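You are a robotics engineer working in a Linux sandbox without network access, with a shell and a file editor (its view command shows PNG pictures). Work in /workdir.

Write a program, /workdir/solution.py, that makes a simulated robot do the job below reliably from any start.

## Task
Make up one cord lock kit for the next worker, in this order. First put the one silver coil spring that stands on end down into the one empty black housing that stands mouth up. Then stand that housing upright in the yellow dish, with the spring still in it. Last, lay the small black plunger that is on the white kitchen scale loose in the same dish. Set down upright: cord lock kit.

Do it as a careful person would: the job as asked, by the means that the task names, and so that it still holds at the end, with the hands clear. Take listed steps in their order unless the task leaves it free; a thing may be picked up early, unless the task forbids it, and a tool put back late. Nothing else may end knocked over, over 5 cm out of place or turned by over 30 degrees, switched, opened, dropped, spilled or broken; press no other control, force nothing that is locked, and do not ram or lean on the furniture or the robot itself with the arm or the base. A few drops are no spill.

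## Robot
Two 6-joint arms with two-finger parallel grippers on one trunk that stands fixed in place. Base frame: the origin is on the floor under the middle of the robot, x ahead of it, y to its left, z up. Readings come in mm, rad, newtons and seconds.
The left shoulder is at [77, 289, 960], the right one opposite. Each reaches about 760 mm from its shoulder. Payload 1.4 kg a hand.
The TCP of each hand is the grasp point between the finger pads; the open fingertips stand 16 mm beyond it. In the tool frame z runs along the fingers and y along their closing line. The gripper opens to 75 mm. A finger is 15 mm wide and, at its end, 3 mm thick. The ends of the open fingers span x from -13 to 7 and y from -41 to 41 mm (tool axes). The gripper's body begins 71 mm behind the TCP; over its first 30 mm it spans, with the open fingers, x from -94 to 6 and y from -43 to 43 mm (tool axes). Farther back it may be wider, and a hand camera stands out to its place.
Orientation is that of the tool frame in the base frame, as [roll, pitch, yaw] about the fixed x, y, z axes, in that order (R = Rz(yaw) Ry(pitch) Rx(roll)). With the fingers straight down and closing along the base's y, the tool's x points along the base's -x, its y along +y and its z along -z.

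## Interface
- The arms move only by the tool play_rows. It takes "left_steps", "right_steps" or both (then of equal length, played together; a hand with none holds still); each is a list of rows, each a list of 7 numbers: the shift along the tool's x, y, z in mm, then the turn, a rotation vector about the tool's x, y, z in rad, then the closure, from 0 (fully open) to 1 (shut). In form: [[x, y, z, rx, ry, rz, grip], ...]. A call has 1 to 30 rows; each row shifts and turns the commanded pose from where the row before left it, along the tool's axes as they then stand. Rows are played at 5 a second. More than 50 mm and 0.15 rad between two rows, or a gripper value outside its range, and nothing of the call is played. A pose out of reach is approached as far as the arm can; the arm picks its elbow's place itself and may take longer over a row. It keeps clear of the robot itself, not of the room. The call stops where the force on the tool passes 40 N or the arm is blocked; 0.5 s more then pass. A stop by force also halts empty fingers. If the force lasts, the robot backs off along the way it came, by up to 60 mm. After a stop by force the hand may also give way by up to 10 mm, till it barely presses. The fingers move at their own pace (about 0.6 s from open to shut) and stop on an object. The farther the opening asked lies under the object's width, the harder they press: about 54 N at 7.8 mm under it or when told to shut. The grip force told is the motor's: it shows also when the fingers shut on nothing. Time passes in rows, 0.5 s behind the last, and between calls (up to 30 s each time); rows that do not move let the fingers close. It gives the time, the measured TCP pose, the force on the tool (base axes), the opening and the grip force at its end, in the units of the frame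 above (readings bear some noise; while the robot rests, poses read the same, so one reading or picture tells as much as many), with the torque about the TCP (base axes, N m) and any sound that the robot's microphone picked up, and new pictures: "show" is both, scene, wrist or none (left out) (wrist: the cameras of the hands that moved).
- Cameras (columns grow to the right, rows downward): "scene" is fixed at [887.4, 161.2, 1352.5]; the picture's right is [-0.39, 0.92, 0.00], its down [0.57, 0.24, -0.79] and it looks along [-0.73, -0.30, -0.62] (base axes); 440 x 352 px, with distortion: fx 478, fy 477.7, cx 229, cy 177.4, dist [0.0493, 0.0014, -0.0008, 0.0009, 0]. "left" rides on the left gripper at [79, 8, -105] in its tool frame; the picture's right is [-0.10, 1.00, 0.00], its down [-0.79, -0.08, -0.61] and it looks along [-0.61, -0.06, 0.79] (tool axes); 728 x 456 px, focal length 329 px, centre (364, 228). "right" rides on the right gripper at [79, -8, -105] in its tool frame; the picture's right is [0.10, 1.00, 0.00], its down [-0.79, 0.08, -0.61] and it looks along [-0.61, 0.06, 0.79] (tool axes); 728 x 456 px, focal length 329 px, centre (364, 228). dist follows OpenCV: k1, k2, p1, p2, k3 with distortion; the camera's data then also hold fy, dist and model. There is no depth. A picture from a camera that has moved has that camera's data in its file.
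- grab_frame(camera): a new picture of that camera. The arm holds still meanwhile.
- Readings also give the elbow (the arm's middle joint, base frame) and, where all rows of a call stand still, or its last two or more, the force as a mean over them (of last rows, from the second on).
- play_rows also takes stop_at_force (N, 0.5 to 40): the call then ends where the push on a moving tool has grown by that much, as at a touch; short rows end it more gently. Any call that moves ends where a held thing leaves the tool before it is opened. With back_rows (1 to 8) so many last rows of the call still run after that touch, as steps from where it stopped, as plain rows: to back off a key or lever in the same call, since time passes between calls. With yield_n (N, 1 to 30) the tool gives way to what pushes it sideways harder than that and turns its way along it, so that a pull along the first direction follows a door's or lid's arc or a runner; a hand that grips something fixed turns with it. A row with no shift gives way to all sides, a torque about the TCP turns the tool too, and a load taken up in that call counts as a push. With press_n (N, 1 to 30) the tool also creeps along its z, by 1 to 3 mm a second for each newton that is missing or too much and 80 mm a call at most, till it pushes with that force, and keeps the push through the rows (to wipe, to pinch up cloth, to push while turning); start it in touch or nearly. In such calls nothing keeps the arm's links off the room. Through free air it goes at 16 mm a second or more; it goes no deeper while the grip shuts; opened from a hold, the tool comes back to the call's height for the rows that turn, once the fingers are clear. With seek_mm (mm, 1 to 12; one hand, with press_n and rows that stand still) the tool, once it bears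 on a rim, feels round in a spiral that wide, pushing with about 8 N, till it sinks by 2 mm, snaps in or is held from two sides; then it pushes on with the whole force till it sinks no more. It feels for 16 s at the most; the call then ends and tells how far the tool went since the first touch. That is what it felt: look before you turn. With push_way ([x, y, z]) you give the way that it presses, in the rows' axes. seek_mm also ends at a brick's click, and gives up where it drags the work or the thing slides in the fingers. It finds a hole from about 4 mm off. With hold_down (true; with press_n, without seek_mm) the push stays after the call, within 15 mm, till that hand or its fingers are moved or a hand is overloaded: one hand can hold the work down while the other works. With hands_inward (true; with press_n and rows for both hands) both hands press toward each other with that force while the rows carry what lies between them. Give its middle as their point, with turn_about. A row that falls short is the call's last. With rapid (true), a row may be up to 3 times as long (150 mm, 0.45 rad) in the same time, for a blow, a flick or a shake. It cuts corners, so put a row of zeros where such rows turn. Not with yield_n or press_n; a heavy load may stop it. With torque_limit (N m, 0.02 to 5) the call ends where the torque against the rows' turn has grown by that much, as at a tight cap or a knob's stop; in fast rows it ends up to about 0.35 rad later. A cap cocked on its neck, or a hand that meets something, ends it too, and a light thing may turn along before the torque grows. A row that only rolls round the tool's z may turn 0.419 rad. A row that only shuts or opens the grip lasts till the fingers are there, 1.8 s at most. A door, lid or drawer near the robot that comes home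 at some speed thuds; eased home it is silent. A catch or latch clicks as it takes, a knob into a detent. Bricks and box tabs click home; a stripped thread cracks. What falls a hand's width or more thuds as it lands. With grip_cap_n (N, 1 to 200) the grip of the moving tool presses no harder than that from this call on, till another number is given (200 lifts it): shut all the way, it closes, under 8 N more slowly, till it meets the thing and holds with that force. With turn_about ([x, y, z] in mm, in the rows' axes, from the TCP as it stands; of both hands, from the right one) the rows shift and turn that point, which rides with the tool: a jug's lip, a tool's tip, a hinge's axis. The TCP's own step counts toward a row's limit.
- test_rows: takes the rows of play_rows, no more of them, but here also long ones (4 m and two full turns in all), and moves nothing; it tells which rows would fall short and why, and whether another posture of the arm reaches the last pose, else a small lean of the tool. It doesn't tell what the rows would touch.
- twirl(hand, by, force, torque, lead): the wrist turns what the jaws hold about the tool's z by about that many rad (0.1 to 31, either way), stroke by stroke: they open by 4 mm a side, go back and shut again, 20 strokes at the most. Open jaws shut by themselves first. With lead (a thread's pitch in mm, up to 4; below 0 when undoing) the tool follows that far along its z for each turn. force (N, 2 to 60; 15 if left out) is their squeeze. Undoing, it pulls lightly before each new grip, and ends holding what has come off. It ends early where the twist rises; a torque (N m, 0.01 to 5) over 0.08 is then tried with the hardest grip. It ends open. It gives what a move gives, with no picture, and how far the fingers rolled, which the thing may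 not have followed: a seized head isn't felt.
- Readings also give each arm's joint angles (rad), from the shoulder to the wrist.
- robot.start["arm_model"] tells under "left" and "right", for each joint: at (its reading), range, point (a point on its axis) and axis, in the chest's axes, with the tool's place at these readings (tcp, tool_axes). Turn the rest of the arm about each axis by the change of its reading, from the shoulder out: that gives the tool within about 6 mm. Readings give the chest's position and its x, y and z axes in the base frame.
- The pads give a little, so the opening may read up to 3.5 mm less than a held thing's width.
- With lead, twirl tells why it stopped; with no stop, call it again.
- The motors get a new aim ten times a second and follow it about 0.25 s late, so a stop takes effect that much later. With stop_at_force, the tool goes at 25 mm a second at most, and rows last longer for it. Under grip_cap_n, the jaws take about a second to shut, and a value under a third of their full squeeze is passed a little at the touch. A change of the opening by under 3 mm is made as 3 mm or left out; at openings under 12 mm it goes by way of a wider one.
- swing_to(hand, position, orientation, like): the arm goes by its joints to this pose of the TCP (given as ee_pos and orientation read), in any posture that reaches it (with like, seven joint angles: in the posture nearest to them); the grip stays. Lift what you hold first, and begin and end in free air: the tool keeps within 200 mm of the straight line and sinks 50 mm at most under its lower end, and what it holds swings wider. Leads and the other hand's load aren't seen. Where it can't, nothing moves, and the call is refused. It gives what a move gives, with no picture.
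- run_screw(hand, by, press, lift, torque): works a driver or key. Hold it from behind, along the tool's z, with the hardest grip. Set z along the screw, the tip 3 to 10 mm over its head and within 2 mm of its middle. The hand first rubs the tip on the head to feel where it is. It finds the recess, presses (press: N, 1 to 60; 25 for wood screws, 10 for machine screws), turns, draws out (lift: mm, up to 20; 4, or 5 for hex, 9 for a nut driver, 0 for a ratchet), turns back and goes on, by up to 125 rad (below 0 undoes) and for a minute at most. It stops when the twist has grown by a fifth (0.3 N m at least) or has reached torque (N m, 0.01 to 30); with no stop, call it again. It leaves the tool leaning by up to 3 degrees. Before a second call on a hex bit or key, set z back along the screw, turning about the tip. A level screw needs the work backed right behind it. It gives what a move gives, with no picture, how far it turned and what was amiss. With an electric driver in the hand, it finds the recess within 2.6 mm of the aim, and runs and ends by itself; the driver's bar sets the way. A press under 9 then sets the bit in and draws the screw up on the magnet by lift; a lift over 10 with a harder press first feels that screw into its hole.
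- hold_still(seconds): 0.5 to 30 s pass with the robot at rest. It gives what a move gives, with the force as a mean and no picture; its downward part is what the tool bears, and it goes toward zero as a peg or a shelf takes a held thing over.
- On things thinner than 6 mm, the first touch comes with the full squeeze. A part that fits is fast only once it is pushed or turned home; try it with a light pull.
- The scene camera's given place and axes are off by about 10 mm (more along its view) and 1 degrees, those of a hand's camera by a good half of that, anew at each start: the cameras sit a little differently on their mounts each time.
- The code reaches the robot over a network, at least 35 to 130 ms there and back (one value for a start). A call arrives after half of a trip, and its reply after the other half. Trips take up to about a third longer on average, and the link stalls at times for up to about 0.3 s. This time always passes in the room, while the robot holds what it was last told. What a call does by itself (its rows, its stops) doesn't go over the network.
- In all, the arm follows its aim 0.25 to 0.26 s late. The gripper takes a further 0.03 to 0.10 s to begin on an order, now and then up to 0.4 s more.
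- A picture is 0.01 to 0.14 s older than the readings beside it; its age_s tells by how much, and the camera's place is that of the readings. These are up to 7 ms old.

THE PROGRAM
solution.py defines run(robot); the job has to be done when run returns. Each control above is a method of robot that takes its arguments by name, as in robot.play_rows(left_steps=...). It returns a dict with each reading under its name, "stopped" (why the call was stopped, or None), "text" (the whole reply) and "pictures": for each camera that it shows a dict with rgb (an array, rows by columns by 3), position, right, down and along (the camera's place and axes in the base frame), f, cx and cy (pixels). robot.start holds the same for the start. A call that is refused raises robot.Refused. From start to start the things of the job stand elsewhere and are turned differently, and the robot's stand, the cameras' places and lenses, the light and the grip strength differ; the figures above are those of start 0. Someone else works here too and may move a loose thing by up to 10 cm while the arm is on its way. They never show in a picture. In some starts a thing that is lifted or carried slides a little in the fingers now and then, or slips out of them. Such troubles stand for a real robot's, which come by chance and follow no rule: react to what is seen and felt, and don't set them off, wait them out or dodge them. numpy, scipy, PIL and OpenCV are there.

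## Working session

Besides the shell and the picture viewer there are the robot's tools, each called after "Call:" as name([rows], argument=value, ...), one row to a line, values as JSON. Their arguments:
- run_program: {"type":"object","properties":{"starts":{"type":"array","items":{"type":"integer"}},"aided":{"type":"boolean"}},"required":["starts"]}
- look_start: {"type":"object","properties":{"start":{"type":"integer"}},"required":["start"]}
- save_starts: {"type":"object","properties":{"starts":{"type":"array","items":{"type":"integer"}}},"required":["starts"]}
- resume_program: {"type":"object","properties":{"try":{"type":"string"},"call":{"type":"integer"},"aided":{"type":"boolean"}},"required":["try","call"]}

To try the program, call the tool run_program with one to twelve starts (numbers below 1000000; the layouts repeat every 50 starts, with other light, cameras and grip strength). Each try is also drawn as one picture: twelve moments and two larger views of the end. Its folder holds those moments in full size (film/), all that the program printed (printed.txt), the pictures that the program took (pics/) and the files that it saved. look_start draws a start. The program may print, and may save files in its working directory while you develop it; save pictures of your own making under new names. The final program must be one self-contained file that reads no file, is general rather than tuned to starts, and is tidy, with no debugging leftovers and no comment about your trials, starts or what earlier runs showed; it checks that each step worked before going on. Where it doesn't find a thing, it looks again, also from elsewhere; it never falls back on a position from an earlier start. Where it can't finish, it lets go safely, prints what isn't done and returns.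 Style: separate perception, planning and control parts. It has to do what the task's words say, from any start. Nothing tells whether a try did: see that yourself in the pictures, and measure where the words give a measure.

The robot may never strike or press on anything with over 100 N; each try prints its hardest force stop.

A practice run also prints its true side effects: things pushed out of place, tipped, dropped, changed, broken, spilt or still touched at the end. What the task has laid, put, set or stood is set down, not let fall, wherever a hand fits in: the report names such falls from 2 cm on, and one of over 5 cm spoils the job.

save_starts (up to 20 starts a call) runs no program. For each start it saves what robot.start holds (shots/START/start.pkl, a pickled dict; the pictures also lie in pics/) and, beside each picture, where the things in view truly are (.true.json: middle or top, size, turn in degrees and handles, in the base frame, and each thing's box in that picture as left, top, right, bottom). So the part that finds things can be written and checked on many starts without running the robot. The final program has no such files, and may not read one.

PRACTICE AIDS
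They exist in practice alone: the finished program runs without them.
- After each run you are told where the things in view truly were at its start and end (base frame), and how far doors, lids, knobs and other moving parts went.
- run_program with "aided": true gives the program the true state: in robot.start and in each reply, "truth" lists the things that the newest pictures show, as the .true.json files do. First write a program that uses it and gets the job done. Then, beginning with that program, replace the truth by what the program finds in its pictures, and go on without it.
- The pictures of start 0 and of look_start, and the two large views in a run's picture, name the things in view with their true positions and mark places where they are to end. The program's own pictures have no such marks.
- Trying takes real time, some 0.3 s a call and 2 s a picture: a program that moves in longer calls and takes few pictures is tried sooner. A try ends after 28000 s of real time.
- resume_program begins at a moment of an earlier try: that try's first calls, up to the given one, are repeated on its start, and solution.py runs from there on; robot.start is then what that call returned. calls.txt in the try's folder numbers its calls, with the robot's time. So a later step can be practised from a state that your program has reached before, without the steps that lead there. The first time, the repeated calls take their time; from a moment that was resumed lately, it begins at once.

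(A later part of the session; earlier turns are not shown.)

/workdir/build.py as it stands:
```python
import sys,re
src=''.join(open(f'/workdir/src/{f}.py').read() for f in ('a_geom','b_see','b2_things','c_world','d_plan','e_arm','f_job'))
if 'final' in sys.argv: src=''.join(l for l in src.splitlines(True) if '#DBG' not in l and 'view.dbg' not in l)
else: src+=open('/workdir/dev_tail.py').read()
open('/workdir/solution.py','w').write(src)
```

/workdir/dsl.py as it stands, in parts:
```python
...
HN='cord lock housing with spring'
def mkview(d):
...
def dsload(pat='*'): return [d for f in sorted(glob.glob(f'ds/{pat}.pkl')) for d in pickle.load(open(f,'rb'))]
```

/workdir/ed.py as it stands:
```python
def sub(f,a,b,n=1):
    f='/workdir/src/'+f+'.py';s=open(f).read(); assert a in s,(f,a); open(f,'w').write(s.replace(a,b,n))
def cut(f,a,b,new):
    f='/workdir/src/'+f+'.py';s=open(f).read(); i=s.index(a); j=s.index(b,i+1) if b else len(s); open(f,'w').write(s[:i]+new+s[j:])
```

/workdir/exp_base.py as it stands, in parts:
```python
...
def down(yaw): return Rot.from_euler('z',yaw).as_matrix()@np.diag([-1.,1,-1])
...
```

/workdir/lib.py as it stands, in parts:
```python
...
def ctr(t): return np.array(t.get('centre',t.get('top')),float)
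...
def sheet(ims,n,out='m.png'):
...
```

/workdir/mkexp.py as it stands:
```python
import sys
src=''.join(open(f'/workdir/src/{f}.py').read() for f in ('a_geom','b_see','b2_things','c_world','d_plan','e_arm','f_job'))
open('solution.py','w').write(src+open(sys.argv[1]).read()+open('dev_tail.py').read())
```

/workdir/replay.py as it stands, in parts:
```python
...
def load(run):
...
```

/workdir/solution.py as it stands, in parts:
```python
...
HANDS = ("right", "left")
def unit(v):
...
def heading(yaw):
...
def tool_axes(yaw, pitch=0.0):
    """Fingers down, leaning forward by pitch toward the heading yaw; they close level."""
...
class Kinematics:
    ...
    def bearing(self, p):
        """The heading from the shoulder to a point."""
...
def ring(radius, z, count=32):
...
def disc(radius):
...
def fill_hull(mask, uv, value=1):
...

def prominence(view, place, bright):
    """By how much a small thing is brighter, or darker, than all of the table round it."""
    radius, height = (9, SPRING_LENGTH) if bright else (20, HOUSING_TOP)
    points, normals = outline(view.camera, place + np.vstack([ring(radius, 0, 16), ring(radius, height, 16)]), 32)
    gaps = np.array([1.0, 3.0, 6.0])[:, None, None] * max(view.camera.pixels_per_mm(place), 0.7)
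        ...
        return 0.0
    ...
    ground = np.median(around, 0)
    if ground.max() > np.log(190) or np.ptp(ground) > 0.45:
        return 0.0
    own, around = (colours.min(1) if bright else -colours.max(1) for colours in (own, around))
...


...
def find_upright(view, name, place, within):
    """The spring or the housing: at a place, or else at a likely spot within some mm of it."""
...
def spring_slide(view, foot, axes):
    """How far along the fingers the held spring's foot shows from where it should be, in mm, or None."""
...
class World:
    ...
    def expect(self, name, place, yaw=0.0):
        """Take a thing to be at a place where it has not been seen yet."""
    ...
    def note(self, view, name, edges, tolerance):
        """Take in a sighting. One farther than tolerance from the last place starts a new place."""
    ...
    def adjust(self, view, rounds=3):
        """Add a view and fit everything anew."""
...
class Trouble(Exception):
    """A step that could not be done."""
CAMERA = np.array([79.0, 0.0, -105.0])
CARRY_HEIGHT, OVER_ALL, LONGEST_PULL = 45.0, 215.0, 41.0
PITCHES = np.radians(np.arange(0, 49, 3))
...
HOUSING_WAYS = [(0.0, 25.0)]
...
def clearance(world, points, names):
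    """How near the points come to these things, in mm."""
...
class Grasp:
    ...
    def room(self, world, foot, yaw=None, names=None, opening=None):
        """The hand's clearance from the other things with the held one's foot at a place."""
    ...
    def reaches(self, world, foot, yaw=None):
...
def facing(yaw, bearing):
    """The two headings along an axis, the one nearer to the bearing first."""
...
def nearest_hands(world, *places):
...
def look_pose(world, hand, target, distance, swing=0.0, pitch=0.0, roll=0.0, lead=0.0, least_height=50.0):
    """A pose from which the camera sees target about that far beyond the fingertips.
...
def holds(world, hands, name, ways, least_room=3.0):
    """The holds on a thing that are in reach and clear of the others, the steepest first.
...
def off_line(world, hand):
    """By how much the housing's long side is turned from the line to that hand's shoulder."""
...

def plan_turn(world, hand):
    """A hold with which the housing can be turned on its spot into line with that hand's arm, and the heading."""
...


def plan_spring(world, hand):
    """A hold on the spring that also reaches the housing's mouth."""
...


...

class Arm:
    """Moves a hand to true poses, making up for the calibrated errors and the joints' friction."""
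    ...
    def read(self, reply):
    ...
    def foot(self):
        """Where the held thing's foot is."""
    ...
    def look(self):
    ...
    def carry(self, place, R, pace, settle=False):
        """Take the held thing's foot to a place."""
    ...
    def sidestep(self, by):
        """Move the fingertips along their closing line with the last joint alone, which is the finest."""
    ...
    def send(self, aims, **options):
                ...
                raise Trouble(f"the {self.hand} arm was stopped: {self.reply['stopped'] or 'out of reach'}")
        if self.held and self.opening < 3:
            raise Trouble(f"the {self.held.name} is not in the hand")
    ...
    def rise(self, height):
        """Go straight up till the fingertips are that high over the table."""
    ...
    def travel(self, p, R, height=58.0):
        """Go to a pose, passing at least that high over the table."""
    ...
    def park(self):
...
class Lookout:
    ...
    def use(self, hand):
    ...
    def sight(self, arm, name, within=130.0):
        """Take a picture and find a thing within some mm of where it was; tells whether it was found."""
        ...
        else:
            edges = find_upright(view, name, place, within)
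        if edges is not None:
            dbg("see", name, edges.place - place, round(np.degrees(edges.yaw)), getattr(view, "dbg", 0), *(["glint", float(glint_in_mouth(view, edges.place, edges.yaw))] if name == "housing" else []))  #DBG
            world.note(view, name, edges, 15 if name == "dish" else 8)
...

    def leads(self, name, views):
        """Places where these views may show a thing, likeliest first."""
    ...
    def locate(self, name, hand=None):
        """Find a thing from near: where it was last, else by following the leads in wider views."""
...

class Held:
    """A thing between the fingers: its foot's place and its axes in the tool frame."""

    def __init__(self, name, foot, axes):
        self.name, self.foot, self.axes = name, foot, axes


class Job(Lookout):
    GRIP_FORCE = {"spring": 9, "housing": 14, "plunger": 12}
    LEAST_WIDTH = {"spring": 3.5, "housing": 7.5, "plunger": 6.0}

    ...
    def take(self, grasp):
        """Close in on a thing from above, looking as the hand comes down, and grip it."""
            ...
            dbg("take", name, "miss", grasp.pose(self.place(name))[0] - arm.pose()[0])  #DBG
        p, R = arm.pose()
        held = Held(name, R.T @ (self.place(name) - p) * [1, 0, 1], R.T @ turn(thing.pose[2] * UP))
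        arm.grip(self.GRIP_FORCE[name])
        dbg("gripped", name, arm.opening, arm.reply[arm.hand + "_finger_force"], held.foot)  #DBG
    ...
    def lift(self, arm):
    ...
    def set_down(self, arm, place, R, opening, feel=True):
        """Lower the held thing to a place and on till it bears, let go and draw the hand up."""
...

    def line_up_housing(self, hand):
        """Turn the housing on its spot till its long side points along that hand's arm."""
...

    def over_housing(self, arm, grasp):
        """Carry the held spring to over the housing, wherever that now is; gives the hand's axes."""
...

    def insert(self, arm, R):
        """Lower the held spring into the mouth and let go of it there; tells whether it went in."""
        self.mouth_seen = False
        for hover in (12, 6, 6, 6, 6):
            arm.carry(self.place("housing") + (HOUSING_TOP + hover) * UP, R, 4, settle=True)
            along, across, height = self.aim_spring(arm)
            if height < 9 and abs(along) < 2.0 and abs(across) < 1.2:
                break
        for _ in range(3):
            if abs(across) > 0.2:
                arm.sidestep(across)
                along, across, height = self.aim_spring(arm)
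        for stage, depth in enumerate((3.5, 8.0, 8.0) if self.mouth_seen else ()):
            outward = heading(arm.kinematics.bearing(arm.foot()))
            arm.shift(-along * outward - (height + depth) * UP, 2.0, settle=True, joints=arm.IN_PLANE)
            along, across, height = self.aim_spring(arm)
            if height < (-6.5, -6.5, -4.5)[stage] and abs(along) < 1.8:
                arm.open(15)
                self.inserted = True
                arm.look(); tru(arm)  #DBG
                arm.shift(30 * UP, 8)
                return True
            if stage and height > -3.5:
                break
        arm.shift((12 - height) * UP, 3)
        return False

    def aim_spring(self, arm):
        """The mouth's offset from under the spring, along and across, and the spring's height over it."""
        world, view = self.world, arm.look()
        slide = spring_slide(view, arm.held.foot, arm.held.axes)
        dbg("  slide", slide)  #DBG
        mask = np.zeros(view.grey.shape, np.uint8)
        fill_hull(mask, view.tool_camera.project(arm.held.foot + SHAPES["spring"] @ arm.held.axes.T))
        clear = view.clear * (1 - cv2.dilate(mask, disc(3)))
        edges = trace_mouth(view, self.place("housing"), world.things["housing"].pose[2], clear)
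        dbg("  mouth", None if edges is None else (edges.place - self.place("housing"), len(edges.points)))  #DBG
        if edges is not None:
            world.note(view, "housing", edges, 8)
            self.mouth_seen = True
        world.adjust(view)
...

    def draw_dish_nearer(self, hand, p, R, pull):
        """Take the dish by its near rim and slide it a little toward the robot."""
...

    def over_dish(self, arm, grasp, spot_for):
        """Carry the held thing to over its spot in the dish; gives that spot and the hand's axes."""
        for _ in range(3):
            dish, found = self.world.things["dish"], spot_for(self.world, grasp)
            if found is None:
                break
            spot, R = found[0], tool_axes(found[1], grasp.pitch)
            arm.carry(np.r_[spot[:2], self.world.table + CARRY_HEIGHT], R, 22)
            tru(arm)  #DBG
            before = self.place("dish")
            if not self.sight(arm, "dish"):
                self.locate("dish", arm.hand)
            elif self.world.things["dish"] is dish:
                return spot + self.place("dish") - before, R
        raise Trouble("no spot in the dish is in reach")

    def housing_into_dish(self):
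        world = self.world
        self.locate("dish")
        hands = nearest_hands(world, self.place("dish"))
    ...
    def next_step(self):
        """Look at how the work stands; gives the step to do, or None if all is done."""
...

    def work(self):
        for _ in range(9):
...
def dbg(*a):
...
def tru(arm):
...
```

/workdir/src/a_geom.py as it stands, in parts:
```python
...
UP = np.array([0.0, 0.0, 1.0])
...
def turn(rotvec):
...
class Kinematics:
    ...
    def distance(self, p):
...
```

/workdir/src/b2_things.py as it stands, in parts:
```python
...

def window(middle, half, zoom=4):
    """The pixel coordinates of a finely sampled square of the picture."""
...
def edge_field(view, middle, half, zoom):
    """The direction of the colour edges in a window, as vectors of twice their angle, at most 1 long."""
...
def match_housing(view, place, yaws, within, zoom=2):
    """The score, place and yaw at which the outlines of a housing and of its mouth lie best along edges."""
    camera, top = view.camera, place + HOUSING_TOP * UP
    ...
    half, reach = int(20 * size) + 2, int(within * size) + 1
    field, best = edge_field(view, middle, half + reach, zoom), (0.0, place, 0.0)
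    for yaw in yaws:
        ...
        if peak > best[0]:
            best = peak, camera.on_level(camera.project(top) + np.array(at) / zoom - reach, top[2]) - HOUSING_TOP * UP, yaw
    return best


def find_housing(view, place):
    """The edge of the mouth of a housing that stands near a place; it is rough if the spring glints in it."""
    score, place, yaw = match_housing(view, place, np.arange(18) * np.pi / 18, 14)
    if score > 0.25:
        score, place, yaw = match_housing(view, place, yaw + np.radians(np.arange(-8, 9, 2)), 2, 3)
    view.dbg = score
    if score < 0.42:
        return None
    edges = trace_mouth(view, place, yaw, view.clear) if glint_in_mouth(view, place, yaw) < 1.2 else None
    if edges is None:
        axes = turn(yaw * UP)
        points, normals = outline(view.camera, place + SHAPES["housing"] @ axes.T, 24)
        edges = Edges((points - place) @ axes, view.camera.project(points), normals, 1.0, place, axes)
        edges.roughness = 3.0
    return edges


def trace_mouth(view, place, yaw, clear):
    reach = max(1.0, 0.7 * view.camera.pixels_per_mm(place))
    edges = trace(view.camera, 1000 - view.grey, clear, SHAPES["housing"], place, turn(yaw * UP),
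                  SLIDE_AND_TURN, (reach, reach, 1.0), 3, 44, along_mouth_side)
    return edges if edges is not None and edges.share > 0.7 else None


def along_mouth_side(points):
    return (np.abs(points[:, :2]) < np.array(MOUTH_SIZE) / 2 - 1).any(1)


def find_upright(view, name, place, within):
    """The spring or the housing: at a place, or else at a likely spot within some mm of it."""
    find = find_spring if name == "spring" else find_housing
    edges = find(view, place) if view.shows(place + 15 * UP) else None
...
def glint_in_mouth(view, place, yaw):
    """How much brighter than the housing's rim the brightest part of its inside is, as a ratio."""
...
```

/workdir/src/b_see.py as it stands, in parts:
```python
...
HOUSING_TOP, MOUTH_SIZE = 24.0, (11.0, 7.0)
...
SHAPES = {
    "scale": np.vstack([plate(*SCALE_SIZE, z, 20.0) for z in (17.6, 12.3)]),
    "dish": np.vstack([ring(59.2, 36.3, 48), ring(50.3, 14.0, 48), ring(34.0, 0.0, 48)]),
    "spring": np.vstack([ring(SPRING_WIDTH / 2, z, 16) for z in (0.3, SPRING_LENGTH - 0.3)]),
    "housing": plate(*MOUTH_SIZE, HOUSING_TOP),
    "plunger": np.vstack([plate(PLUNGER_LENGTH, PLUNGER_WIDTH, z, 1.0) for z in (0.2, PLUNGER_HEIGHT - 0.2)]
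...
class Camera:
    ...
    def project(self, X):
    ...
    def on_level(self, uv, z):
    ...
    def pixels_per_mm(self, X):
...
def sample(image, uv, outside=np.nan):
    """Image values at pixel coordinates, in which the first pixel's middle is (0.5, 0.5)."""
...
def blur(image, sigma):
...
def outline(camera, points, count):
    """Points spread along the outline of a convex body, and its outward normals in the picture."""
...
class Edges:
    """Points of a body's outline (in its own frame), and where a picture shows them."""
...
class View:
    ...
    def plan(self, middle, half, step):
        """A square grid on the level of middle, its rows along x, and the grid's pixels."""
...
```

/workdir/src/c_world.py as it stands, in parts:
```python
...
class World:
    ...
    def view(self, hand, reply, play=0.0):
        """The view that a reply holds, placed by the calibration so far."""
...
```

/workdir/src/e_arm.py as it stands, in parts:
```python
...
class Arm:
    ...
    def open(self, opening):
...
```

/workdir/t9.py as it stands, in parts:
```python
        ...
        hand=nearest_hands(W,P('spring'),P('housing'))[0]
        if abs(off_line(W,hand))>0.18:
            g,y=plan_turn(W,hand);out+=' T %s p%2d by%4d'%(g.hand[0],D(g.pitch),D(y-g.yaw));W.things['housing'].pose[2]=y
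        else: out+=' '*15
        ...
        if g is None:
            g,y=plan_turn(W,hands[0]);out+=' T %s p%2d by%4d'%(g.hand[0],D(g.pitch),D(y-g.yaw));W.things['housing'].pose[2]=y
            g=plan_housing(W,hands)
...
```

```bash
cd /workdir && for r in 016_start9 017_start17 017_start7 017_start8; do echo == $r; awk '/HOUSING|PLUNGER/{f=1} f' runs/$r/dbg.txt | grep -vE "  mv |cal |truth" | sed -E 's/ +/ /g;s/see //;s/ glint.*//' | cut -c1-60 | head -54 | paste -d'|' - - - ; done
```

```text
== 016_start9
[120] HOUSING right [45.0 -0.4]|[122] housing [-1.0 0.8 0.0] 24 0.64|[124] housing [0.8 0.4 0.0] 25 0.59
[127] housing [ 3.0 -0.1 -0.0] 23 0.77|[130] housing [-0.7 -0.1 -0.0] 22 0.76|[132] housing [-0.7 -0.1 -0.0] 22 0.65
[134] housing [-2.2 -0.2 -0.0] 20 0.59|[134] take housing miss [-1.2 0.3 -0.7]|[135] gripped housing 11.20 21.10 [12.8 0.0 19.9]
[139] dish [ 0.5 0.2 -0.0] 0 0|[142] set [-0.9 -0.1 0.7]|[143] set [-1.0 0.1 -1.7]
[144] set [ 0.3 0.5 -1.3]|[144] set [ 0.3 0.5 -1.3]|[151] housing [ 2.8 -2.0 0.0] 22 0.76
[153] housing [-2.5 1.0 0.0] 17 0.78|[155] housing [0.1 1.4 0.0] 20 0.74|[179] plunger [-39.0 -15.2 0.0] -178 0.39
[181] plunger [-1.6 -1.4 -0.0] -178 0.38|[183] plunger [ 0.5 -1.3 -0.0] -177 0.44|[183] PLUNGER right 48.00 23.00
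[187] plunger [-1.2 0.6 0.0] -177 0.44|[189] plunger [ 0.2 -0.4 -0.0] -177 0.39|[191] plunger [ 2.0 1.2 -0.0] 2 0.28
[194] plunger [ 2.3 -1.0 -0.0] -179 0.26|[196] plunger [ 0.2 0.5 -0.0] -178 0.26|[198] plunger [ 0.0 -0.0 -0.0] 2 0.31
[198] take plunger miss [-0.5 -0.0 -1.7]|[200] plunger [ 1.4 -0.1 -0.0] 2 0.28|[200] take plunger miss [ 0.0 -0.2 1.1]
[202] plunger [-1.6 -0.4 -0.0] 2 0.34|[202] take plunger miss [ 0.0 -1.3 -0.7]|[203] gripped plunger 8.80 26.70 [ 7.2 -0.0 16.7]
[207] dish NOT FOUND 0|[209] dish [-1.4 -1.1 1.6] 0 0|[211] dish [-1.0 -0.4 -0.0] 0 0
[213] dish [-1.7 3.3 -0.9] 0 0|[216] set [0.5 0.4 5.2]|[223] housing [ 1.1 -0.2 0.0] 24 0.74
[225] housing [-1.5 -0.7 0.0] 19 0.76|[227] plunger [-2.5 1.6 -0.0] -155 0.56|[229] plunger [-0.5 -2.1 -0.0] 25 0.49
[231] plunger NOT FOUND 2.40|[233] plunger [ 0.7 -0.1 -0.0] 24 0.50|
== 017_start17
[179] HOUSING left [42.0 78.3]|[181] housing [-1.6 -0.3 0.0] 30 0.80|[183] housing [-0.5 -0.6 0.0] 34 0.76
[186] housing [-1.0 1.0 0.0] 34 0.84|[189] housing [2.3 1.9 0.0] 34 0.84|[191] housing [2.1 0.9 0.0] 44 0.73
[193] housing [22.2 13.6 0.0] 48 0.62|[193] TROUBLE the housing is no longer where it was|[197] housing [-21.9 -15.3 0.0] 32 0.80
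[199] housing [-2.5 -1.7 0.0] 32 0.78|[201] housing [ 0.8 -0.9 0.0] 34 0.74|[203] dish [-3.0 3.8 1.1] 0 0
[205] dish [ 9.3 -6.8 9.2] 0 0|[205] HOUSING left [42.0 78.1]|[207] housing [-1.2 0.9 0.0] 32 0.80
[209] housing [1.3 0.5 0.0] 36 0.79|[212] housing [-3.0 -1.0 -0.0] 33 0.84|[215] housing [2.7 1.9 0.0] 34 0.85
[217] housing [1.5 1.4 0.0] 36 0.72|[219] housing [-0.4 -0.3 0.0] 38 0.71|[219] take housing miss [-0.3 1.1 -1.8]
[221] housing [32.9 19.6 0.0] 48 0.60|[221] TROUBLE the housing is no longer where it was|[225] housing [-29.6 -22.2 0.0] 30 0.77
[227] housing [-3.6 -0.6 0.0] 32 0.79|[229] housing [ 0.0 -0.4 0.0] 34 0.75|[231] dish [-4.6 3.6 1.2] 0 0
[233] dish [-3.0 -1.1 -0.6] 0 0|[233] HOUSING left [42.0 77.5]|[235] housing [-2.0 1.5 0.0] 32 0.77
[237] housing [1.3 0.9 0.0] 32 0.77|[240] housing [-1.8 0.0 -0.0] 33 0.85|[243] housing [2.3 1.4 0.0] 33 0.82
[245] housing [0.5 0.5 0.0] 36 0.79|[247] housing [-0.1 0.2 0.0] 36 0.68|[247] take housing miss [0.0 1.1 0.0]
[249] housing [-0.1 0.0 0.0] 39 0.71|[249] take housing miss [-0.2 -1.3 1.5]|[251] housing [-5.1 -3.0 0.0] 46 0.59
[251] take housing miss [-1.4 0.2 -0.8]|[252] gripped housing 11.20 21.90 [12.3 0.0 20.5]|[256] dish [-2.3 0.5 -2.0] 0 0
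[259] set [0.0 0.2 3.0]|[260] set [ 0.8 -0.5 0.8]|[260] set [ 0.8 -0.5 0.8]
[267] housing [-2.8 4.5 0.0] 158 0.61|[269] housing [-1.9 -3.3 0.0] 162 0.73|[271] housing [0.9 3.9 0.0] 158 0.71
[273] plunger [-33.8 -28.1 -0.0] -179 0.44|[275] plunger [ 0.1 -3.0 -0.0] 179 0.41|[277] plunger [ 0.1 0.1 -0.0] -179 0.44
[277] PLUNGER left 42.00 23.00|[279] plunger [ 0.7 -0.1 -0.0] -179 0.32|[281] plunger [-2.1 1.5 -0.0] -179 0.37
== 017_start7
[126] HOUSING left [42.0 88.9]|[128] housing [4.7 1.9 0.0] 38 0.80|[130] housing [2.2 0.6 0.0] 38 0.74
[133] housing [ 1.1 0.7 -0.0] 39 0.80|[136] housing [2.7 1.7 0.0] 40 0.82|[138] housing [-0.8 -0.4 0.0] 42 0.81
[140] housing [1.3 0.3 0.0] 43 0.75|[140] take housing miss [-0.5 0.6 -0.3]|[141] gripped housing 11.10 22.50 [11.3 0.0 20.8]
[145] dish [-4.2 4.4 -7.8] 0 0|[148] set [ 0.5 -2.3 3.9]|[148] set [ 0.5 -2.3 3.9]
[155] housing [-3.2 6.7 0.0] 158 0.72|[157] housing [-0.3 -3.2 0.0] 161 0.74|[159] housing [0.4 3.9 0.0] 158 0.72
[161] plunger [-32.7 -29.7 -0.0] -177 0.50|[163] plunger [-1.9 -1.7 -0.0] -177 0.42|[165] plunger [ 0.8 -0.6 -0.0] -176 0.48
[165] PLUNGER left 42.00 23.00|[167] plunger [-0.8 0.2 -0.0] -178 0.32|[170] plunger [-1.4 1.3 -0.0] -178 0.34
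[172] plunger [-2.0 0.2 -0.0] -178 0.33|[174] plunger [ 0.2 0.0 -0.0] -178 0.30|[174] take plunger miss [-1.3 1.3 -0.4]
[176] plunger [-0.5 -0.1 -0.0] -178 0.31|[176] take plunger miss [-0.6 0.6 -0.6]|[178] plunger [ 0.3 -0.2 -0.0] -178 0.30
[178] take plunger miss [-2.1 1.2 -0.8]|[179] gripped plunger 8.50 22.00 [ 8.2 0.0 15.9]|[183] dish NOT FOUND 0
[186] dish [-4.4 1.5 1.9] 0 0|[188] dish [-4.4 0.8 -0.3] 0 0|[190] dish [-0.5 3.5 -4.6] 0 0
[193] set [-1.4 -0.3 2.5]|[200] housing [-0.2 -1.8 0.0] 156 0.78|[202] housing [-0.1 -0.3 0.0] 157 0.78
[204] plunger [ 3.2 2.3 -0.0] 159 0.67|[206] plunger [-2.1 -1.9 -0.0] 158 0.54|[208] plunger NOT FOUND 2.40
[210] plunger [-0.3 -0.9 -0.0] 159 0.64||
== 017_start8
[101] HOUSING right [39.0 -0.5]|[103] housing [-1.0 0.2 0.0] 18 0.71|[105] housing [1.7 1.1 0.0] 16 0.67
[108] housing [-4.7 -3.0 -0.0] 18 0.82|[111] housing [ 1.5 1.2 -0.0] 18 0.82|[113] housing [-0.0 1.1 -0.0] 18 0.83
[115] housing [ 0.3 -0.6 -0.0] 18 0.78|[115] take housing miss [ 0.2 -0.6 0.9]|[116] gripped housing 11.40 18.80 [ 9.3 -0.0 20.9]
[120] dish [-1.6 0.7 -2.3] 0 0|[123] set [1.4 0.1 2.8]|[124] set [2.7 0.9 2.0]
[124] set [2.7 0.9 2.0]|[131] housing [ 0.6 -2.0 0.0] 13 0.77|[133] housing [ 0.1 -1.0 0.0] 15 0.76
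[135] housing [-2.7 2.7 0.0] 14 0.75|[137] plunger [-32.1 -28.6 -0.0] 179 0.46|[139] plunger [ 0.2 1.2 -0.0] 179 0.43
[141] plunger [-0.1 -2.2 -0.0] 179 0.37|[141] PLUNGER right 39.00 23.00|[143] plunger [-0.1 0.8 -0.0] 179 0.27
[145] plunger [-0.3 -0.8 -0.0] 179 0.29|[147] plunger [-0.0 -0.5 -0.0] 0 0.28|[149] plunger [ 0.3 0.3 -0.0] 180 0.26
[149] take plunger miss [ 0.1 -0.5 -0.4]|[151] plunger [-0.2 -0.3 -0.0] 179 0.29|[151] take plunger miss [ 0.0 -1.1 -0.9]
[152] gripped plunger 9.40 19.30 [ 6.4 -0.0 17.6]|[156] dish [-0.7 1.6 -2.3] 0 0|[159] set [4.0 1.0 7.0]
[166] housing [ 0.8 -0.6 0.0] 16 0.74|[168] housing [-0.4 -0.6 0.0] 15 0.74|[170] plunger [-6.4 -5.3 -0.0] -172 0.52
[172] plunger [ 0.0 -2.3 -0.0] -171 0.43|[174] plunger [-1.6 2.3 -0.0] -171 0.56|
```

```bash
cd /workdir && cat dsl.py; ls ds; cat t37.py | head -40; cat replay.py
```

```text
from lib import *
HN='cord lock housing with spring'
def mkview(d):
    v=View.__new__(View);v.rgb=cv2.imdecode(d['png'],1).astype('f');v.grey=v.rgb.mean(2);v.camera=Camera(*d['cam']);v.clear=cv2.imdecode(d['clear'],0).astype('f')
    v.tool_camera=Camera(*d['tcam']);v.tool=d['tool'];v.opening=d['opening'];v.f,v.centre=d['cam'][2:];return v
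def dsload(pat='*'): return [d for f in sorted(glob.glob(f'ds/{pat}.pkl')) for d in pickle.load(open(f,'rb'))]
014_start0.pkl
014_start18.pkl
014_start4.pkl
015_start11.pkl
015_start13.pkl
015_start15.pkl
015_start16.pkl
015_start17.pkl
015_start2.pkl
015_start25.pkl
015_start9.pkl
016_start3.pkl
016_start9.pkl
017_start1.pkl
017_start12.pkl
017_start16.pkl
017_start17.pkl
017_start5.pkl
017_start6.pkl
017_start7.pkl
017_start8.pkl
from dsl import *
D=pickle.load(open('hv.pkl','rb'));rs=np.random.RandomState(0);R=[];t=time.time()
for d in D[int(sys.argv[1])::2]:
    v=mkview(d);p0=d['place']+np.r_[rs.uniform(-6,6,2),0]
    e=find_housing(v,p0);s=v.dbg
    obl=np.degrees(np.arccos(unit(v.camera.p-d['place']-24*UP)[2]))
    r=(s,np.nan if e is None else np.linalg.norm(e.place-d['place']),np.nan if e is None else np.degrees(wrap(e.yaw-d['yaw'],np.pi)),obl,d['loaded'],e and e.roughness or 0);R.append(r)
    if not(r[1]<4 and abs(r[2])<7): print(d['run'][4:],d['call'],np.array(r))
R=np.array(R);print(np.percentile(R[:,0],[0,2,5,10,25,50,90]),(time.time()-t)/len(R),np.mean(R[R[:,4]==0,5]==1))
import pickle,sys,cv2,numpy as np,subprocess
def load(run):
    S,R=pickle.load(open(run+'/rec.pkl','rb'))
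    return S,R
def unpack(c):
    c=dict(c);c['pictures']={k:dict(p,rgb=cv2.imdecode(p['rgb'],1)) for k,p in c['pictures'].items()};return c
class End(BaseException): pass
class Fake:
    Refused=ValueError
    def __init__(s,run,stop=None): s.start,s.R=load(run);s.i=0;s.stop=stop
    def __getattr__(s,name):
        def call(**kw):
            if s.i>=len(s.R) or s.R[s.i][0]!=name or (s.stop and s.i>=s.stop): raise End()
            s.i+=1;return unpack(s.R[s.i-1][2])
        return call
def replay(run,stop=None,src='/workdir/solution.py'):
    """returns (globals, job) after playing the recorded replies"""
    G={};exec(compile(open(src).read(),'solution.py','exec'),G)
    jobs=[];J=G['Job'];init=J.__init__
    def ini(s,*a): jobs.append(s);init(s,*a)
    J.__init__=ini
    try: G['_main'](G['_Rec'](Fake(run,stop)))
    except End: pass
    return G,jobs[0]
def views(run):
    """(call number, hand, merged reply) of each picture"""
    S,R=load(run);last=S
    for i,(n,kw,c) in enumerate(R):
        if n=='grab_frame': yield i+1,kw['camera'],{**last,**unpack(c)}
        else: last=c
```

```bash
cd /workdir && python - <<'E'
from ed import *
sub('b2_things','''    """The score, place and yaw at which the outlines of a housing and of its mouth lie best along edges."""''','''    """The score, mouth's pixel and yaw at which the outlines of a housing and its mouth lie best along edges."""''')
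sub('b2_things','''edge_field(view, middle, half + reach, zoom), (0.0, place, 0.0)''','''edge_field(view, middle, half + reach, zoom), (0.0, middle, 0.0)''')
sub('b2_things','''            best = peak, camera.on_level(camera.project(top) + np.array(at) / zoom - reach, top[2]) - HOUSING_TOP * UP, yaw
''','''            best = peak, camera.project(top) + np.array(at) / zoom - reach, yaw
''')
cut('b2_things','def find_housing','def trace_mouth','''def find_housing(view, place):
    """The edge of the mouth of a housing that stands near a place; it is rough if the spring glints in it."""
    yaw = 0.0
    for turns, within, zoom, least in ((np.arange(0, 180, 10), 14, 2, 0.25), (np.arange(-8, 9, 2), 2, 3, 0.42)):
        score, pixel, yaw = match_housing(view, place, yaw + np.radians(turns), within, zoom)
        view.dbg = score
        if score < least:
            return None
        place = view.camera.on_level(pixel, place[2] + HOUSING_TOP) - HOUSING_TOP * UP
    edges = trace_mouth(view, place, yaw, view.clear) if glint_in_mouth(view, place, yaw) < 1.2 else None
    return edges or rough_mouth(view, place, yaw)


def track_housing(view, place, yaw):
    """Find a housing of known place and yaw again in a view too flat to tell its distance."""
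    score, pixel, _ = match_housing(view, place, [yaw], 6, 3)
    view.dbg = score
    top = place + HOUSING_TOP * UP
    shift = view.camera.R[:, :2] @ (pixel - view.camera.project(top)) / view.camera.pixels_per_mm(top)
    return rough_mouth(view, place + shift, yaw) if score > 0.42 else None


def rough_mouth(view, place, yaw):
    axes = turn(yaw * UP)
    points, normals = outline(view.camera, place + SHAPES["housing"] @ axes.T, 24)
    edges = Edges((points - place) @ axes, view.camera.project(points), normals, 1.0, place, axes)
    edges.roughness = 3.0
    return edges


''')
E
cat > t44.py <<'E'
from dsl import *
D=[d for d in dsload('017*')]
print(D[0].keys())
ims=[];rs=np.random.RandomState(0)
hv=pickle.load(open('hv.pkl','rb'));seen=set()
for d in hv:
    v=mkview(d)
    if d['run'] in seen or d['loaded'] or v.camera.p[2]<930: continue
    seen.add(d['run'])
    grid,uv=v.plan(d['place']-[40,0,0],120,1.)
    im=np.stack([sample(v.rgb[...,c],uv,0) for c in (2,1,0)],-1)[::-1,::-1]
    ims.append((255*(im/255)**.6).astype(np.uint8))
sheet(ims[:20],5)
E
rm -f m.png; python t44.py
```

```text
dict_keys(['run', 'call', 'png', 'clear', 'play', 'cam', 'tcam', 'tool', 'opening', 'truth', 'held', 'table'])
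```

View /workdir/m.png

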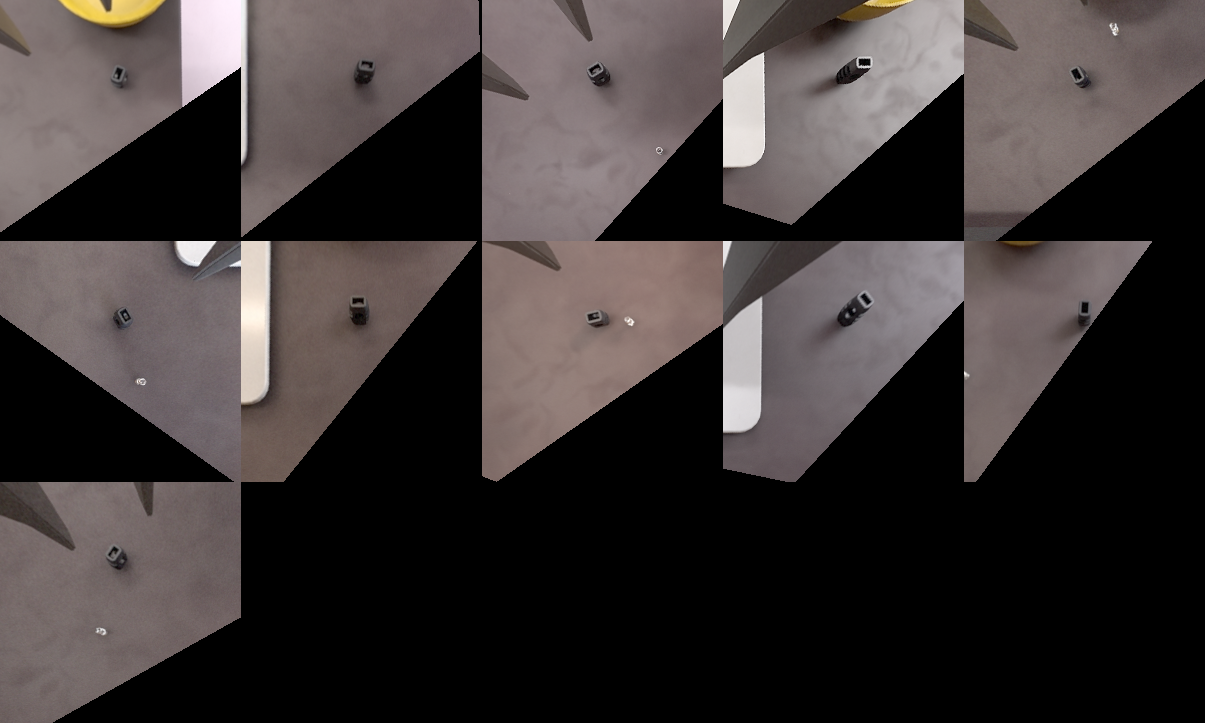

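```bash
cd /workdir && python - <<'E'
from ed import *
sub('b2_things','''def window(middle''','''def is_bare(view, place, radius=30.0):
    """Whether the view shows nothing but plain table round a place."""
    grid, uv = view.plan(place, radius + 10, 1.0)
    inside = np.linalg.norm(grid - place, axis=-1) < radius
    if not (sample(view.clear, uv, 0) > 0.5).all():
        return False
    colours = np.log(np.stack([sample(channel, uv) for channel in cv2.split(view.rgb)], -1) + 8)
    ground = np.median(colours[inside], 0)
    view.dbg = np.abs(blur(colours, 1.5) - blur(colours, 6.0))[inside].max()
    return ground.max() < np.log(190) and np.ptp(ground) < 0.45 and np.abs(blur(colours, 1.5) - blur(colours, 6.0))[inside].max() < 0.2


def window(middle''')
E
cat > t45.py <<'E'
from dsl import *
hv=pickle.load(open('hv.pkl','rb'));rs=np.random.RandomState(0);A=[];B=[]
for d in hv[::2]:
    v=mkview(d)
    if v.camera.p[2]<880: continue
    T=d['truth']; 
    T=T if isinstance(T,dict) else {t['name']:t for t in T}
    if HN not in T or 'kitchen scale' not in T: continue
    off=d['place']-ctr(T[HN]);off[2]=0
    for k in range(12):
        p=d['place']+np.r_[rs.uniform(-100,100,2),0];p[2]=d['table']
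        q=p-off;dist=[np.linalg.norm((ctr(T[HN])-q)[:2])-20]
        if 'coil spring' in T: dist.append(np.linalg.norm((ctr(T['coil spring'])-q)[:2])-8)
        if 'yellow dish' in T: dist.append(np.linalg.norm((ctr(T['yellow dish'])-q)[:2])-80)
        s=T['kitchen scale'];r=(q-ctr(s))@turn(np.radians(s['yaw']-90)*UP);dist.append(np.linalg.norm(np.maximum(abs(r[:2])-[110,85],0))-10)
        v.dbg=None;ok=is_bare(v,p)
        if v.dbg is None or p[0]<290: continue
        if min(dist)>35:A.append((ok,v.dbg))
        elif min(dist)<5:B.append((ok,v.dbg))
for X in(A,B):
    X=np.array(X);print(len(X),X[:,0].mean(),np.percentile(X[:,1],[0,5,25,50,75,90,95,100]))
E
python t45.py
```

```text
111 0.9279279 [0.03 0.03 0.04 0.05 0.06 0.09 0.37 0.63]
109 0.04587156 [0.07 0.26 0.53 0.73 1.12 1.36 1.47 1.62]
```

```bash
cd /workdir && python - <<'E'
from ed import *
sub('b2_things','''    view.dbg = np.abs(blur(colours, 1.5) - blur(colours, 6.0))[inside].max()
    return ground.max() < np.log(190) and np.ptp(ground) < 0.45 and np.abs(blur(colours, 1.5) - blur(colours, 6.0))[inside].max() < 0.2
''','''    return looks_like_table(ground) and np.abs(blur(colours, 1.5) - blur(colours, 6.0))[inside].max() < 0.2
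''')
sub('b2_things','''    if ground.max() > np.log(190) or np.ptp(ground) > 0.45:
''','''    if not looks_like_table(ground):
''')
sub('b2_things','''def prominence(''','''def looks_like_table(log_colour):
    return log_colour.max() < np.log(190) and np.ptp(log_colour) < 0.45


def prominence(''')
sub('d_plan','CARRY_HEIGHT, OVER_ALL, LONGEST_PULL = 45.0, 215.0, 41.0','CARRY_HEIGHT, OVER_RIM, OVER_ALL = 45.0, 54.0, 215.0\nUPRIGHT_REACH, LONGEST_PULL = 450.0, 41.0')
cut('d_plan','def plan_turn','def plan_spring','''def work_spots(world, hand):
    """Places round the housing, nearest first, where that hand has room to work with its fingers straight down."""
    spots = world.place(world.things["housing"]) + np.vstack([ring(radius, 0, 24) for radius in range(30, 181, 15)])
    return [spot for spot in spots if spot[0] > 300 and 300 < world.kinematics[hand].distance(spot) < UPRIGHT_REACH - 20
            and clearance(world, spot[None], ["spring", "scale", "dish"]) > 45]


def plan_turn(world, hand, spot):
    """A hold with which the housing can be stood on a spot in line with that hand's arm, and the heading there."""
    for holder in sorted(HANDS, key=lambda other: other != hand):
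        for grasp in holds(world, [holder], "housing", HOUSING_WAYS):
            yaw = facing(world.kinematics[hand].bearing(spot), world.kinematics[holder].bearing(spot))[0]
            if all(grasp.room(world, spot, y) > 2 and grasp.reaches(world, spot, y) for y in np.linspace(yaw, grasp.yaw, 4)):
                return grasp, yaw
    return None


''')
sub('f_job','''        else:
            edges = find_upright(view, name, place, within)
''','''        else:
            thing, flat = world.things[name], unit(view.camera.p - place - HOUSING_TOP * UP)[2] < 0.42
            edges = track_housing(view, place, thing.pose[2]) if name == "housing" and thing.seen and flat else None
            edges = edges or find_upright(view, name, place, within)
''')
sub('f_job','''    def leads(self''','''    def free_spot(self, hand):
        """The nearest place for the housing that a picture shows to be bare, or None."""
        arm, spots = self.use(hand), work_spots(self.world, hand)
        while spots:
            pose = look_pose(self.world, hand, spots[0], 110, lead=0.3)
            if pose is not None:
                arm.travel(*pose)
                view = arm.look()
                for spot in spots:
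                    if is_bare(view, spot):
                        return spot
            spots = [spot for spot in spots if np.linalg.norm(spot - spots[0]) > 70]
        return None

    def leads(self''')
cut('f_job','class Held:','class Job','''class Held:
    """A thing between the fingers: its foot's place and its axes in the tool frame, and where it was taken."""

    def __init__(self, name, place, yaw, p, R):
        self.name, self.origin = name, (place, R)
        self.foot, self.axes = R.T @ (place - p) * [1, 0, 1], R.T @ turn(yaw * UP)
        self.slid = 0.0


''')
sub('f_job','''        p, R = arm.pose()
        held = Held(name, R.T @ (self.place(name) - p) * [1, 0, 1], R.T @ turn(thing.pose[2] * UP))
''','''        held = Held(name, self.place(name), thing.pose[2], *arm.pose())
''')
cut('f_job','    def line_up_housing','    def over_housing','''    def line_up_housing(self, hand, spot=None):
        """Stand the housing on a spot, or where it is, with its long side pointing along that hand's arm."""
        plan = plan_turn(self.world, hand, self.place("housing") if spot is None else spot)
        if plan is None:
            raise Trouble("the housing is out of reach")
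        grasp, yaw = plan
        dbg("TURN", grasp.hand, np.degrees([grasp.pitch, yaw - grasp.yaw]), spot)  #DBG
        if grasp.hand != self.active:
            self.locate("housing", grasp.hand)
        arm, R = self.take(grasp), tool_axes(yaw, grasp.pitch)
        if spot is None:
            spot = np.r_[arm.foot()[:2], self.world.table]
            arm.shift(9 * UP, 5)
            arm.carry(spot + 9 * UP, R, 8)
        else:
            self.lift(arm)
            arm.carry(spot + CARRY_HEIGHT * UP, R, 22)
        self.set_down(arm, spot, R, 22)
        self.locate("housing", hand)

    def spring_into_housing(self):
        world = self.world
        self.locate("spring")
        hand = nearest_hands(world, self.place("spring"), self.place("housing"))[0]
        if hand != self.active:
            self.locate("spring", hand)
            self.locate("housing", hand)
        awkward = world.kinematics[hand].distance(self.place("housing")) > UPRIGHT_REACH or not plan_spring(world, hand)
        spot = self.free_spot(hand) if awkward else None
        if spot is not None or abs(off_line(world, hand)) > 0.2:
            self.line_up_housing(hand, spot)
        grasp = plan_spring(world, hand)
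        if grasp is None:
            raise Trouble("the spring is out of reach")
        dbg("SPRING", grasp.hand, np.degrees([grasp.pitch, off_line(world, hand)]))  #DBG
        arm = self.take(grasp)
        self.lift(arm)
        for _ in range(5):
            if self.insert(arm, self.over_housing(arm, grasp)):
                self.inserted = True
                return
        raise Trouble("the spring did not go into the housing")

''')
cut('f_job','    def insert(self','    def draw_dish_nearer','''    def insert(self, arm, R):
        """Lower the held spring into the mouth and let go of it there; tells whether it went in."""
        housing = self.world.things["housing"]
        seen = housing.seen
        for hover in (12, 6, 6, 6, 6, 6):
            arm.carry(self.place("housing") + (HOUSING_TOP + hover) * UP, R, 4, settle=True)
            along, across, height = self.aim_spring(arm)
            if height < 9 and abs(along) < 1.0 and abs(across) < 1.2:
                break
        for _ in range(3):
            if abs(across) > 0.2:
                arm.sidestep(across)
                along, across, height = self.aim_spring(arm)
        for _ in range(3 if housing.seen > seen and abs(along) < 1.8 else 0):
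            arm.shift(-(height + 5) * UP, 2.0, joints=arm.IN_PLANE)
            along, across, height = self.aim_spring(arm)
            if height < -3.2 or abs(along) > 2.3:
                break
        for depth in (6.5, 6.5, 4.5) if height < -3.2 else ():
            arm.shift(-along * heading(arm.kinematics.bearing(arm.foot())) - (height + 8) * UP, 2.0,
                      settle=True, joints=arm.IN_PLANE)
            along, across, height = self.aim_spring(arm)
            if height < -depth and abs(along) < 1.8:
                arm.open(15)
                arm.look(); tru(arm)  #DBG
                arm.shift(30 * UP, 8)
                return True
        arm.shift((12 - height) * UP, 3)
        return False

    def aim_spring(self, arm):
        """The mouth's offset from under the spring, along and across, and the spring's height over it."""
        world, view, held = self.world, arm.look(), arm.held
        if (arm.foot() - self.place("housing"))[2] > HOUSING_TOP + 3:
            slide = spring_slide(view, held.foot, held.axes)
            dbg("  slide", slide)  #DBG
            if slide is not None and abs(slide) > 2.8:
                slide = np.clip(slide, -held.slid, 7 - held.slid)
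                held.foot, held.slid = held.foot - slide * held.axes[:, 2], held.slid + slide
        mask = np.zeros(view.grey.shape, np.uint8)
        fill_hull(mask, view.tool_camera.project(held.foot + SHAPES["spring"] @ held.axes.T))
        clear = view.clear * (1 - cv2.dilate(mask, disc(3)))
        edges = trace_mouth(view, self.place("housing"), world.things["housing"].pose[2], clear)
        dbg("  mouth", None if edges is None else (edges.place - self.place("housing"), len(edges.points)))  #DBG
        if edges is not None:
            world.note(view, "housing", edges, 8)
        world.adjust(view)
        R = arm.pose()[1]
        miss = self.place("housing") + HOUSING_TOP * UP - arm.foot()
        dbg("aim", np.array([miss @ unit(R[:, 0] * [1, 1, 0]), miss @ unit(R[:, 1] * [1, 1, 0]), -miss[2]])); tru(arm)  #DBG
        return miss @ unit(R[:, 0] * [1, 1, 0]), miss @ unit(R[:, 1] * [1, 1, 0]), -miss[2]

''')
cut('f_job','    def over_dish','    def housing_into_dish','''    def over_dish(self, arm, grasp, spot_for):
        """Carry the held thing to over its spot in the dish; gives that spot and the hand's axes."""
        checked = None
        for _ in range(4):
            dish, found = self.world.things["dish"], spot_for(self.world, grasp)
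            if found is None:
                break
            spot, R = found[0], tool_axes(found[1], grasp.pitch)
            arm.carry(np.r_[spot[:2], self.world.table + OVER_RIM], R, 22)
            tru(arm)  #DBG
            before = self.place("dish")
            if not self.sight(arm, "dish") and dish is not checked:
                self.locate("dish", arm.hand)
                checked = self.world.things["dish"]
            elif self.world.things["dish"] is dish:
                return spot + self.place("dish") - before, R
        raise Trouble("no spot in the dish is in reach")

''')
cut('f_job','    def work(self)',None,'''    def recover(self):
        """Stand whatever the hand still holds back where it was taken, and draw the hand up."""
        arm = self.arms[self.active]
        if arm.held and arm.opening < EMPTY:
            self.world.expect(arm.held.name, arm.foot())
            arm.open(20)
        if arm.held:
            place, R = arm.held.origin
            arm.shift(max(self.world.table + OVER_RIM - arm.foot()[2], 0) * UP, 10, tolerance=np.inf)
            arm.carry(np.r_[place[:2], self.world.table + OVER_RIM], R, 22)
            self.set_down(arm, place, R, arm.opening + 10)
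        arm.rise(60)

    def work(self):
        """Do step after step, and try again after a trouble; gives what is left undone, or None."""
        troubles = []
        for _ in range(16):
            try:
                if self.active:
                    self.recover()
                if len(troubles) >= 6:
                    break
                step = self.next_step()
                if step is None:
                    return None
                step()
            except (Trouble, self.robot.Refused) as trouble:
                troubles.append(str(trouble))
                dbg("TROUBLE", trouble); print(len(_REC), trouble)  #DBG
                self.arms[self.active].look(); tru(self.arms[self.active])  #DBG
                if "not found" in str(trouble): break  #DBG
        return troubles[-1] if troubles else "the steps did not hold"


def run(robot):
    job = Job(robot)
    trouble = job.work()
    if trouble:
        print("Not done:", trouble)
    job.arms[job.active].park()
''')
sub('e_arm','self.opening < 3:','self.opening < EMPTY:')
sub('e_arm','class Arm:','EMPTY = 3.0\n\n\nclass Arm:')
s=open('t9.py').read()
s=s.replace("if abs(off_line(W,hand))>0.18:\n            g,y=plan_turn(W,hand);","far=W.kinematics[hand].distance(P('housing'))>UPRIGHT_REACH or not plan_spring(W,hand);spot=(work_spots(W,hand)[0] if far else P('housing'))\n        if far: out+=' MOVE %s'%(spot-P('housing'))[:2].round()\n        if far or abs(off_line(W,hand))>0.18:\n            g,y=plan_turn(W,hand,spot);W.things['housing'].pose[:2]=spot[:2];").replace("plan_turn(W,hands[0])","plan_turn(W,hands[0],P('housing'))")
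open('t9.py','w').write(s)
E
python t9.py; python build.py; cp solution.py sol_021.py
```

```text
 0 T r p 0 by  46 S r p 0 room  19 | H r p 6 off    0 room   8   6 | P r p21 o23 off  -48 sep 33 0.3s
 1 T r p 0 by -30 S r p 0 room  64 | H r p15 off    0 room  50   5 | P r p30 o23 off  -41 sep 31 0.4s
 2 T l p 0 by -66 S l p 0 room 100 | H l p33 off    0 room  38   4 | P l p33 o23 off   10 sep 31 2.7s
 3 T r p 0 by -23 S r p 0 room  44 | H r p39 off    0 room  66   4 | P r p36 o23 off  -40 sep 26 1.3s
 4 T r p 0 by -80 S r p 0 room  52 | H l p27 off   88 room 100   4 | P l p27 o23 off   22 sep 32 2.6s
 5 MOVE [-32. -32.] T r p 0 by -83 S r p 0 room  66 | H l p27 off  -86 room  67   4 | P l p24 o23 off   11 sep 29 1.0s
 6 T r p 0 by  54 S r p 0 room  67 | H r p42 off    0 room 100   3 | P r p39 o23 off  -52 sep 29 1.1s
 7 T r p 0 by -14 S r p 0 room  47 | H l p45 off   88 room 100   2 | P l p42 o23 off   20 sep 27 1.2s
 8 T r p 0 by -46 S r p 0 room  63 | H r p39 off    0 room  97   4 | P r p39 o23 off  -41 sep 30 0.7s
 9 T r p 0 by  61 S r p 0 room  35 PULL r [-38. -15.] 33 | H r p45 off    0 room 100   2 | P r p48 o23 off  -41 sep 28 1.0s
10 MOVE [-53. -53.] T r p 6 by -60 S r p 0 room  84 | H r p 9 off    0 room  56   5 | P l p24 o23 off   21 sep 36 0.4s
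11 MOVE [-101.   27.] T l p21 by  55 S l p 0 room  85 | H l p33 off    0 room  33   4 | P l p33 o23 off   17 sep 31 2.7s
12 T r p 0 by  70 S r p 0 room  31 | H r p15 off    0 room  48   5 | P r p12 o23 off  -47 sep 32 1.0s
13                S r p 0 room   8 | H r p 0 off   -4 room  45   6 | P r p 0 o23 off  -51 sep 30 0.1s
14 MOVE [-30.   0.] T r p 0 by -27 S r p 0 room  84 PULL r [-38. -16.] 33 | H r p45 off    0 room 100   2 | P r p45 o31 off   15 sep 36 2.2s
15 T l p 0 by -59 S l p 0 room  32 | H l p21 off    0 room  54   5 | P r p27 o23 off   59 sep 34 0.6s
16 MOVE [-145.  -39.] T r p42 by -56 S r p 0 room  38 PULL r [-38. -16.] 30 | H r p42 off    0 room 100   3 | P r p48 o23 off  -41 sep 33 1.0s
17 T r p 0 by -70 S r p 0 room   6 PULL l [-39.  14.] 33 | H l p45 off   77 room 100   2 | P l p42 o23 off   18 sep 29 1.5s
18 T r p 0 by -43 S r p 0 room  62 | H r p27 off    0 room  92   4 | P r p24 o23 off  -54 sep 29 1.0s
19 MOVE [-43. -12.] T r p 0 by  51 S r p 0 room 100 | H r p39 off    0 room  41   4 | P r p36 o23 off  -41 sep 31 1.0s
20 T r p 0 by  55 S r p 0 room  41 | H r p30 off    0 room  70   4 | P r p30 o23 off  -49 sep 29 0.7s
21 T r p 0 by  67 S r p 0 room  29 | H r p33 off    0 room 100   4 | P r p33 o23 off  -48 sep 28 0.9s
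22 T r p 0 by  58 S r p 0 room  61 | H r p42 off    0 room  95   3 | P r p42 o23 off  -37 sep 31 0.9s
23 MOVE [-58. -16.] T r p 6 by -10 S r p 0 room  64 | H l p15 off  -83 room  59   5 | P l p12 o23 off   21 sep 30 1.1s
24 T r p 0 by -33 S r p 0 room  47 | H r p33 off    0 room 100   4 | P r p33 o23 off  -49 sep 28 2.6s
25 T r p 0 by  31 S r p 0 room   6 | H r p15 off    0 room  47   5 | P r p12 o23 off  -51 sep 28 2.5s
26 T r p 0 by -15 S r p 0 room  56 | H r p15 off    0 room 100   5 | P r p15 o23 off  -51 sep 31 2.2s
27 MOVE [-72. -19.] T r p 9 by -40 S r p 0 room  77 | H r p39 off    0 room 100   4 | P r p48 o23 off  -35 sep 32 0.9s
28 T l p 0 by  83 S l p 0 room  61 | H l p18 off    0 room   9   5 | P l p18 o23 off   21 sep 31 2.7s
29 T r p 0 by  84 S r p 0 room 100 | H r p33 off    0 room 100   4 | P r p33 o23 off  -49 sep 31 2.5s
30 T l p 0 by  67 S l p 0 room  72 | H l p27 off    0 room  33   4 | P l p24 o23 off   17 sep 30 0.9s
31 T r p 0 by -76 S r p 0 room  31 | H r p45 off    0 room 100   2 | P l p42 o23 off   32 sep 32 0.9s
32 T r p 0 by -25 S r p 0 room  62 | H r p 3 off    0 room  17   6 | P r p24 o23 off  -43 sep 33 0.3s
33 T r p 0 by -32 S r p 0 room  56 | H r p 0 off    0 room  84   6 | P r p21 o23 off  -54 sep 33 0.3s
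34 T r p 0 by -48 S r p 0 room  48 | H r p33 off    0 room 100   4 | P r p30 o23 off  -47 sep 31 0.9s
```

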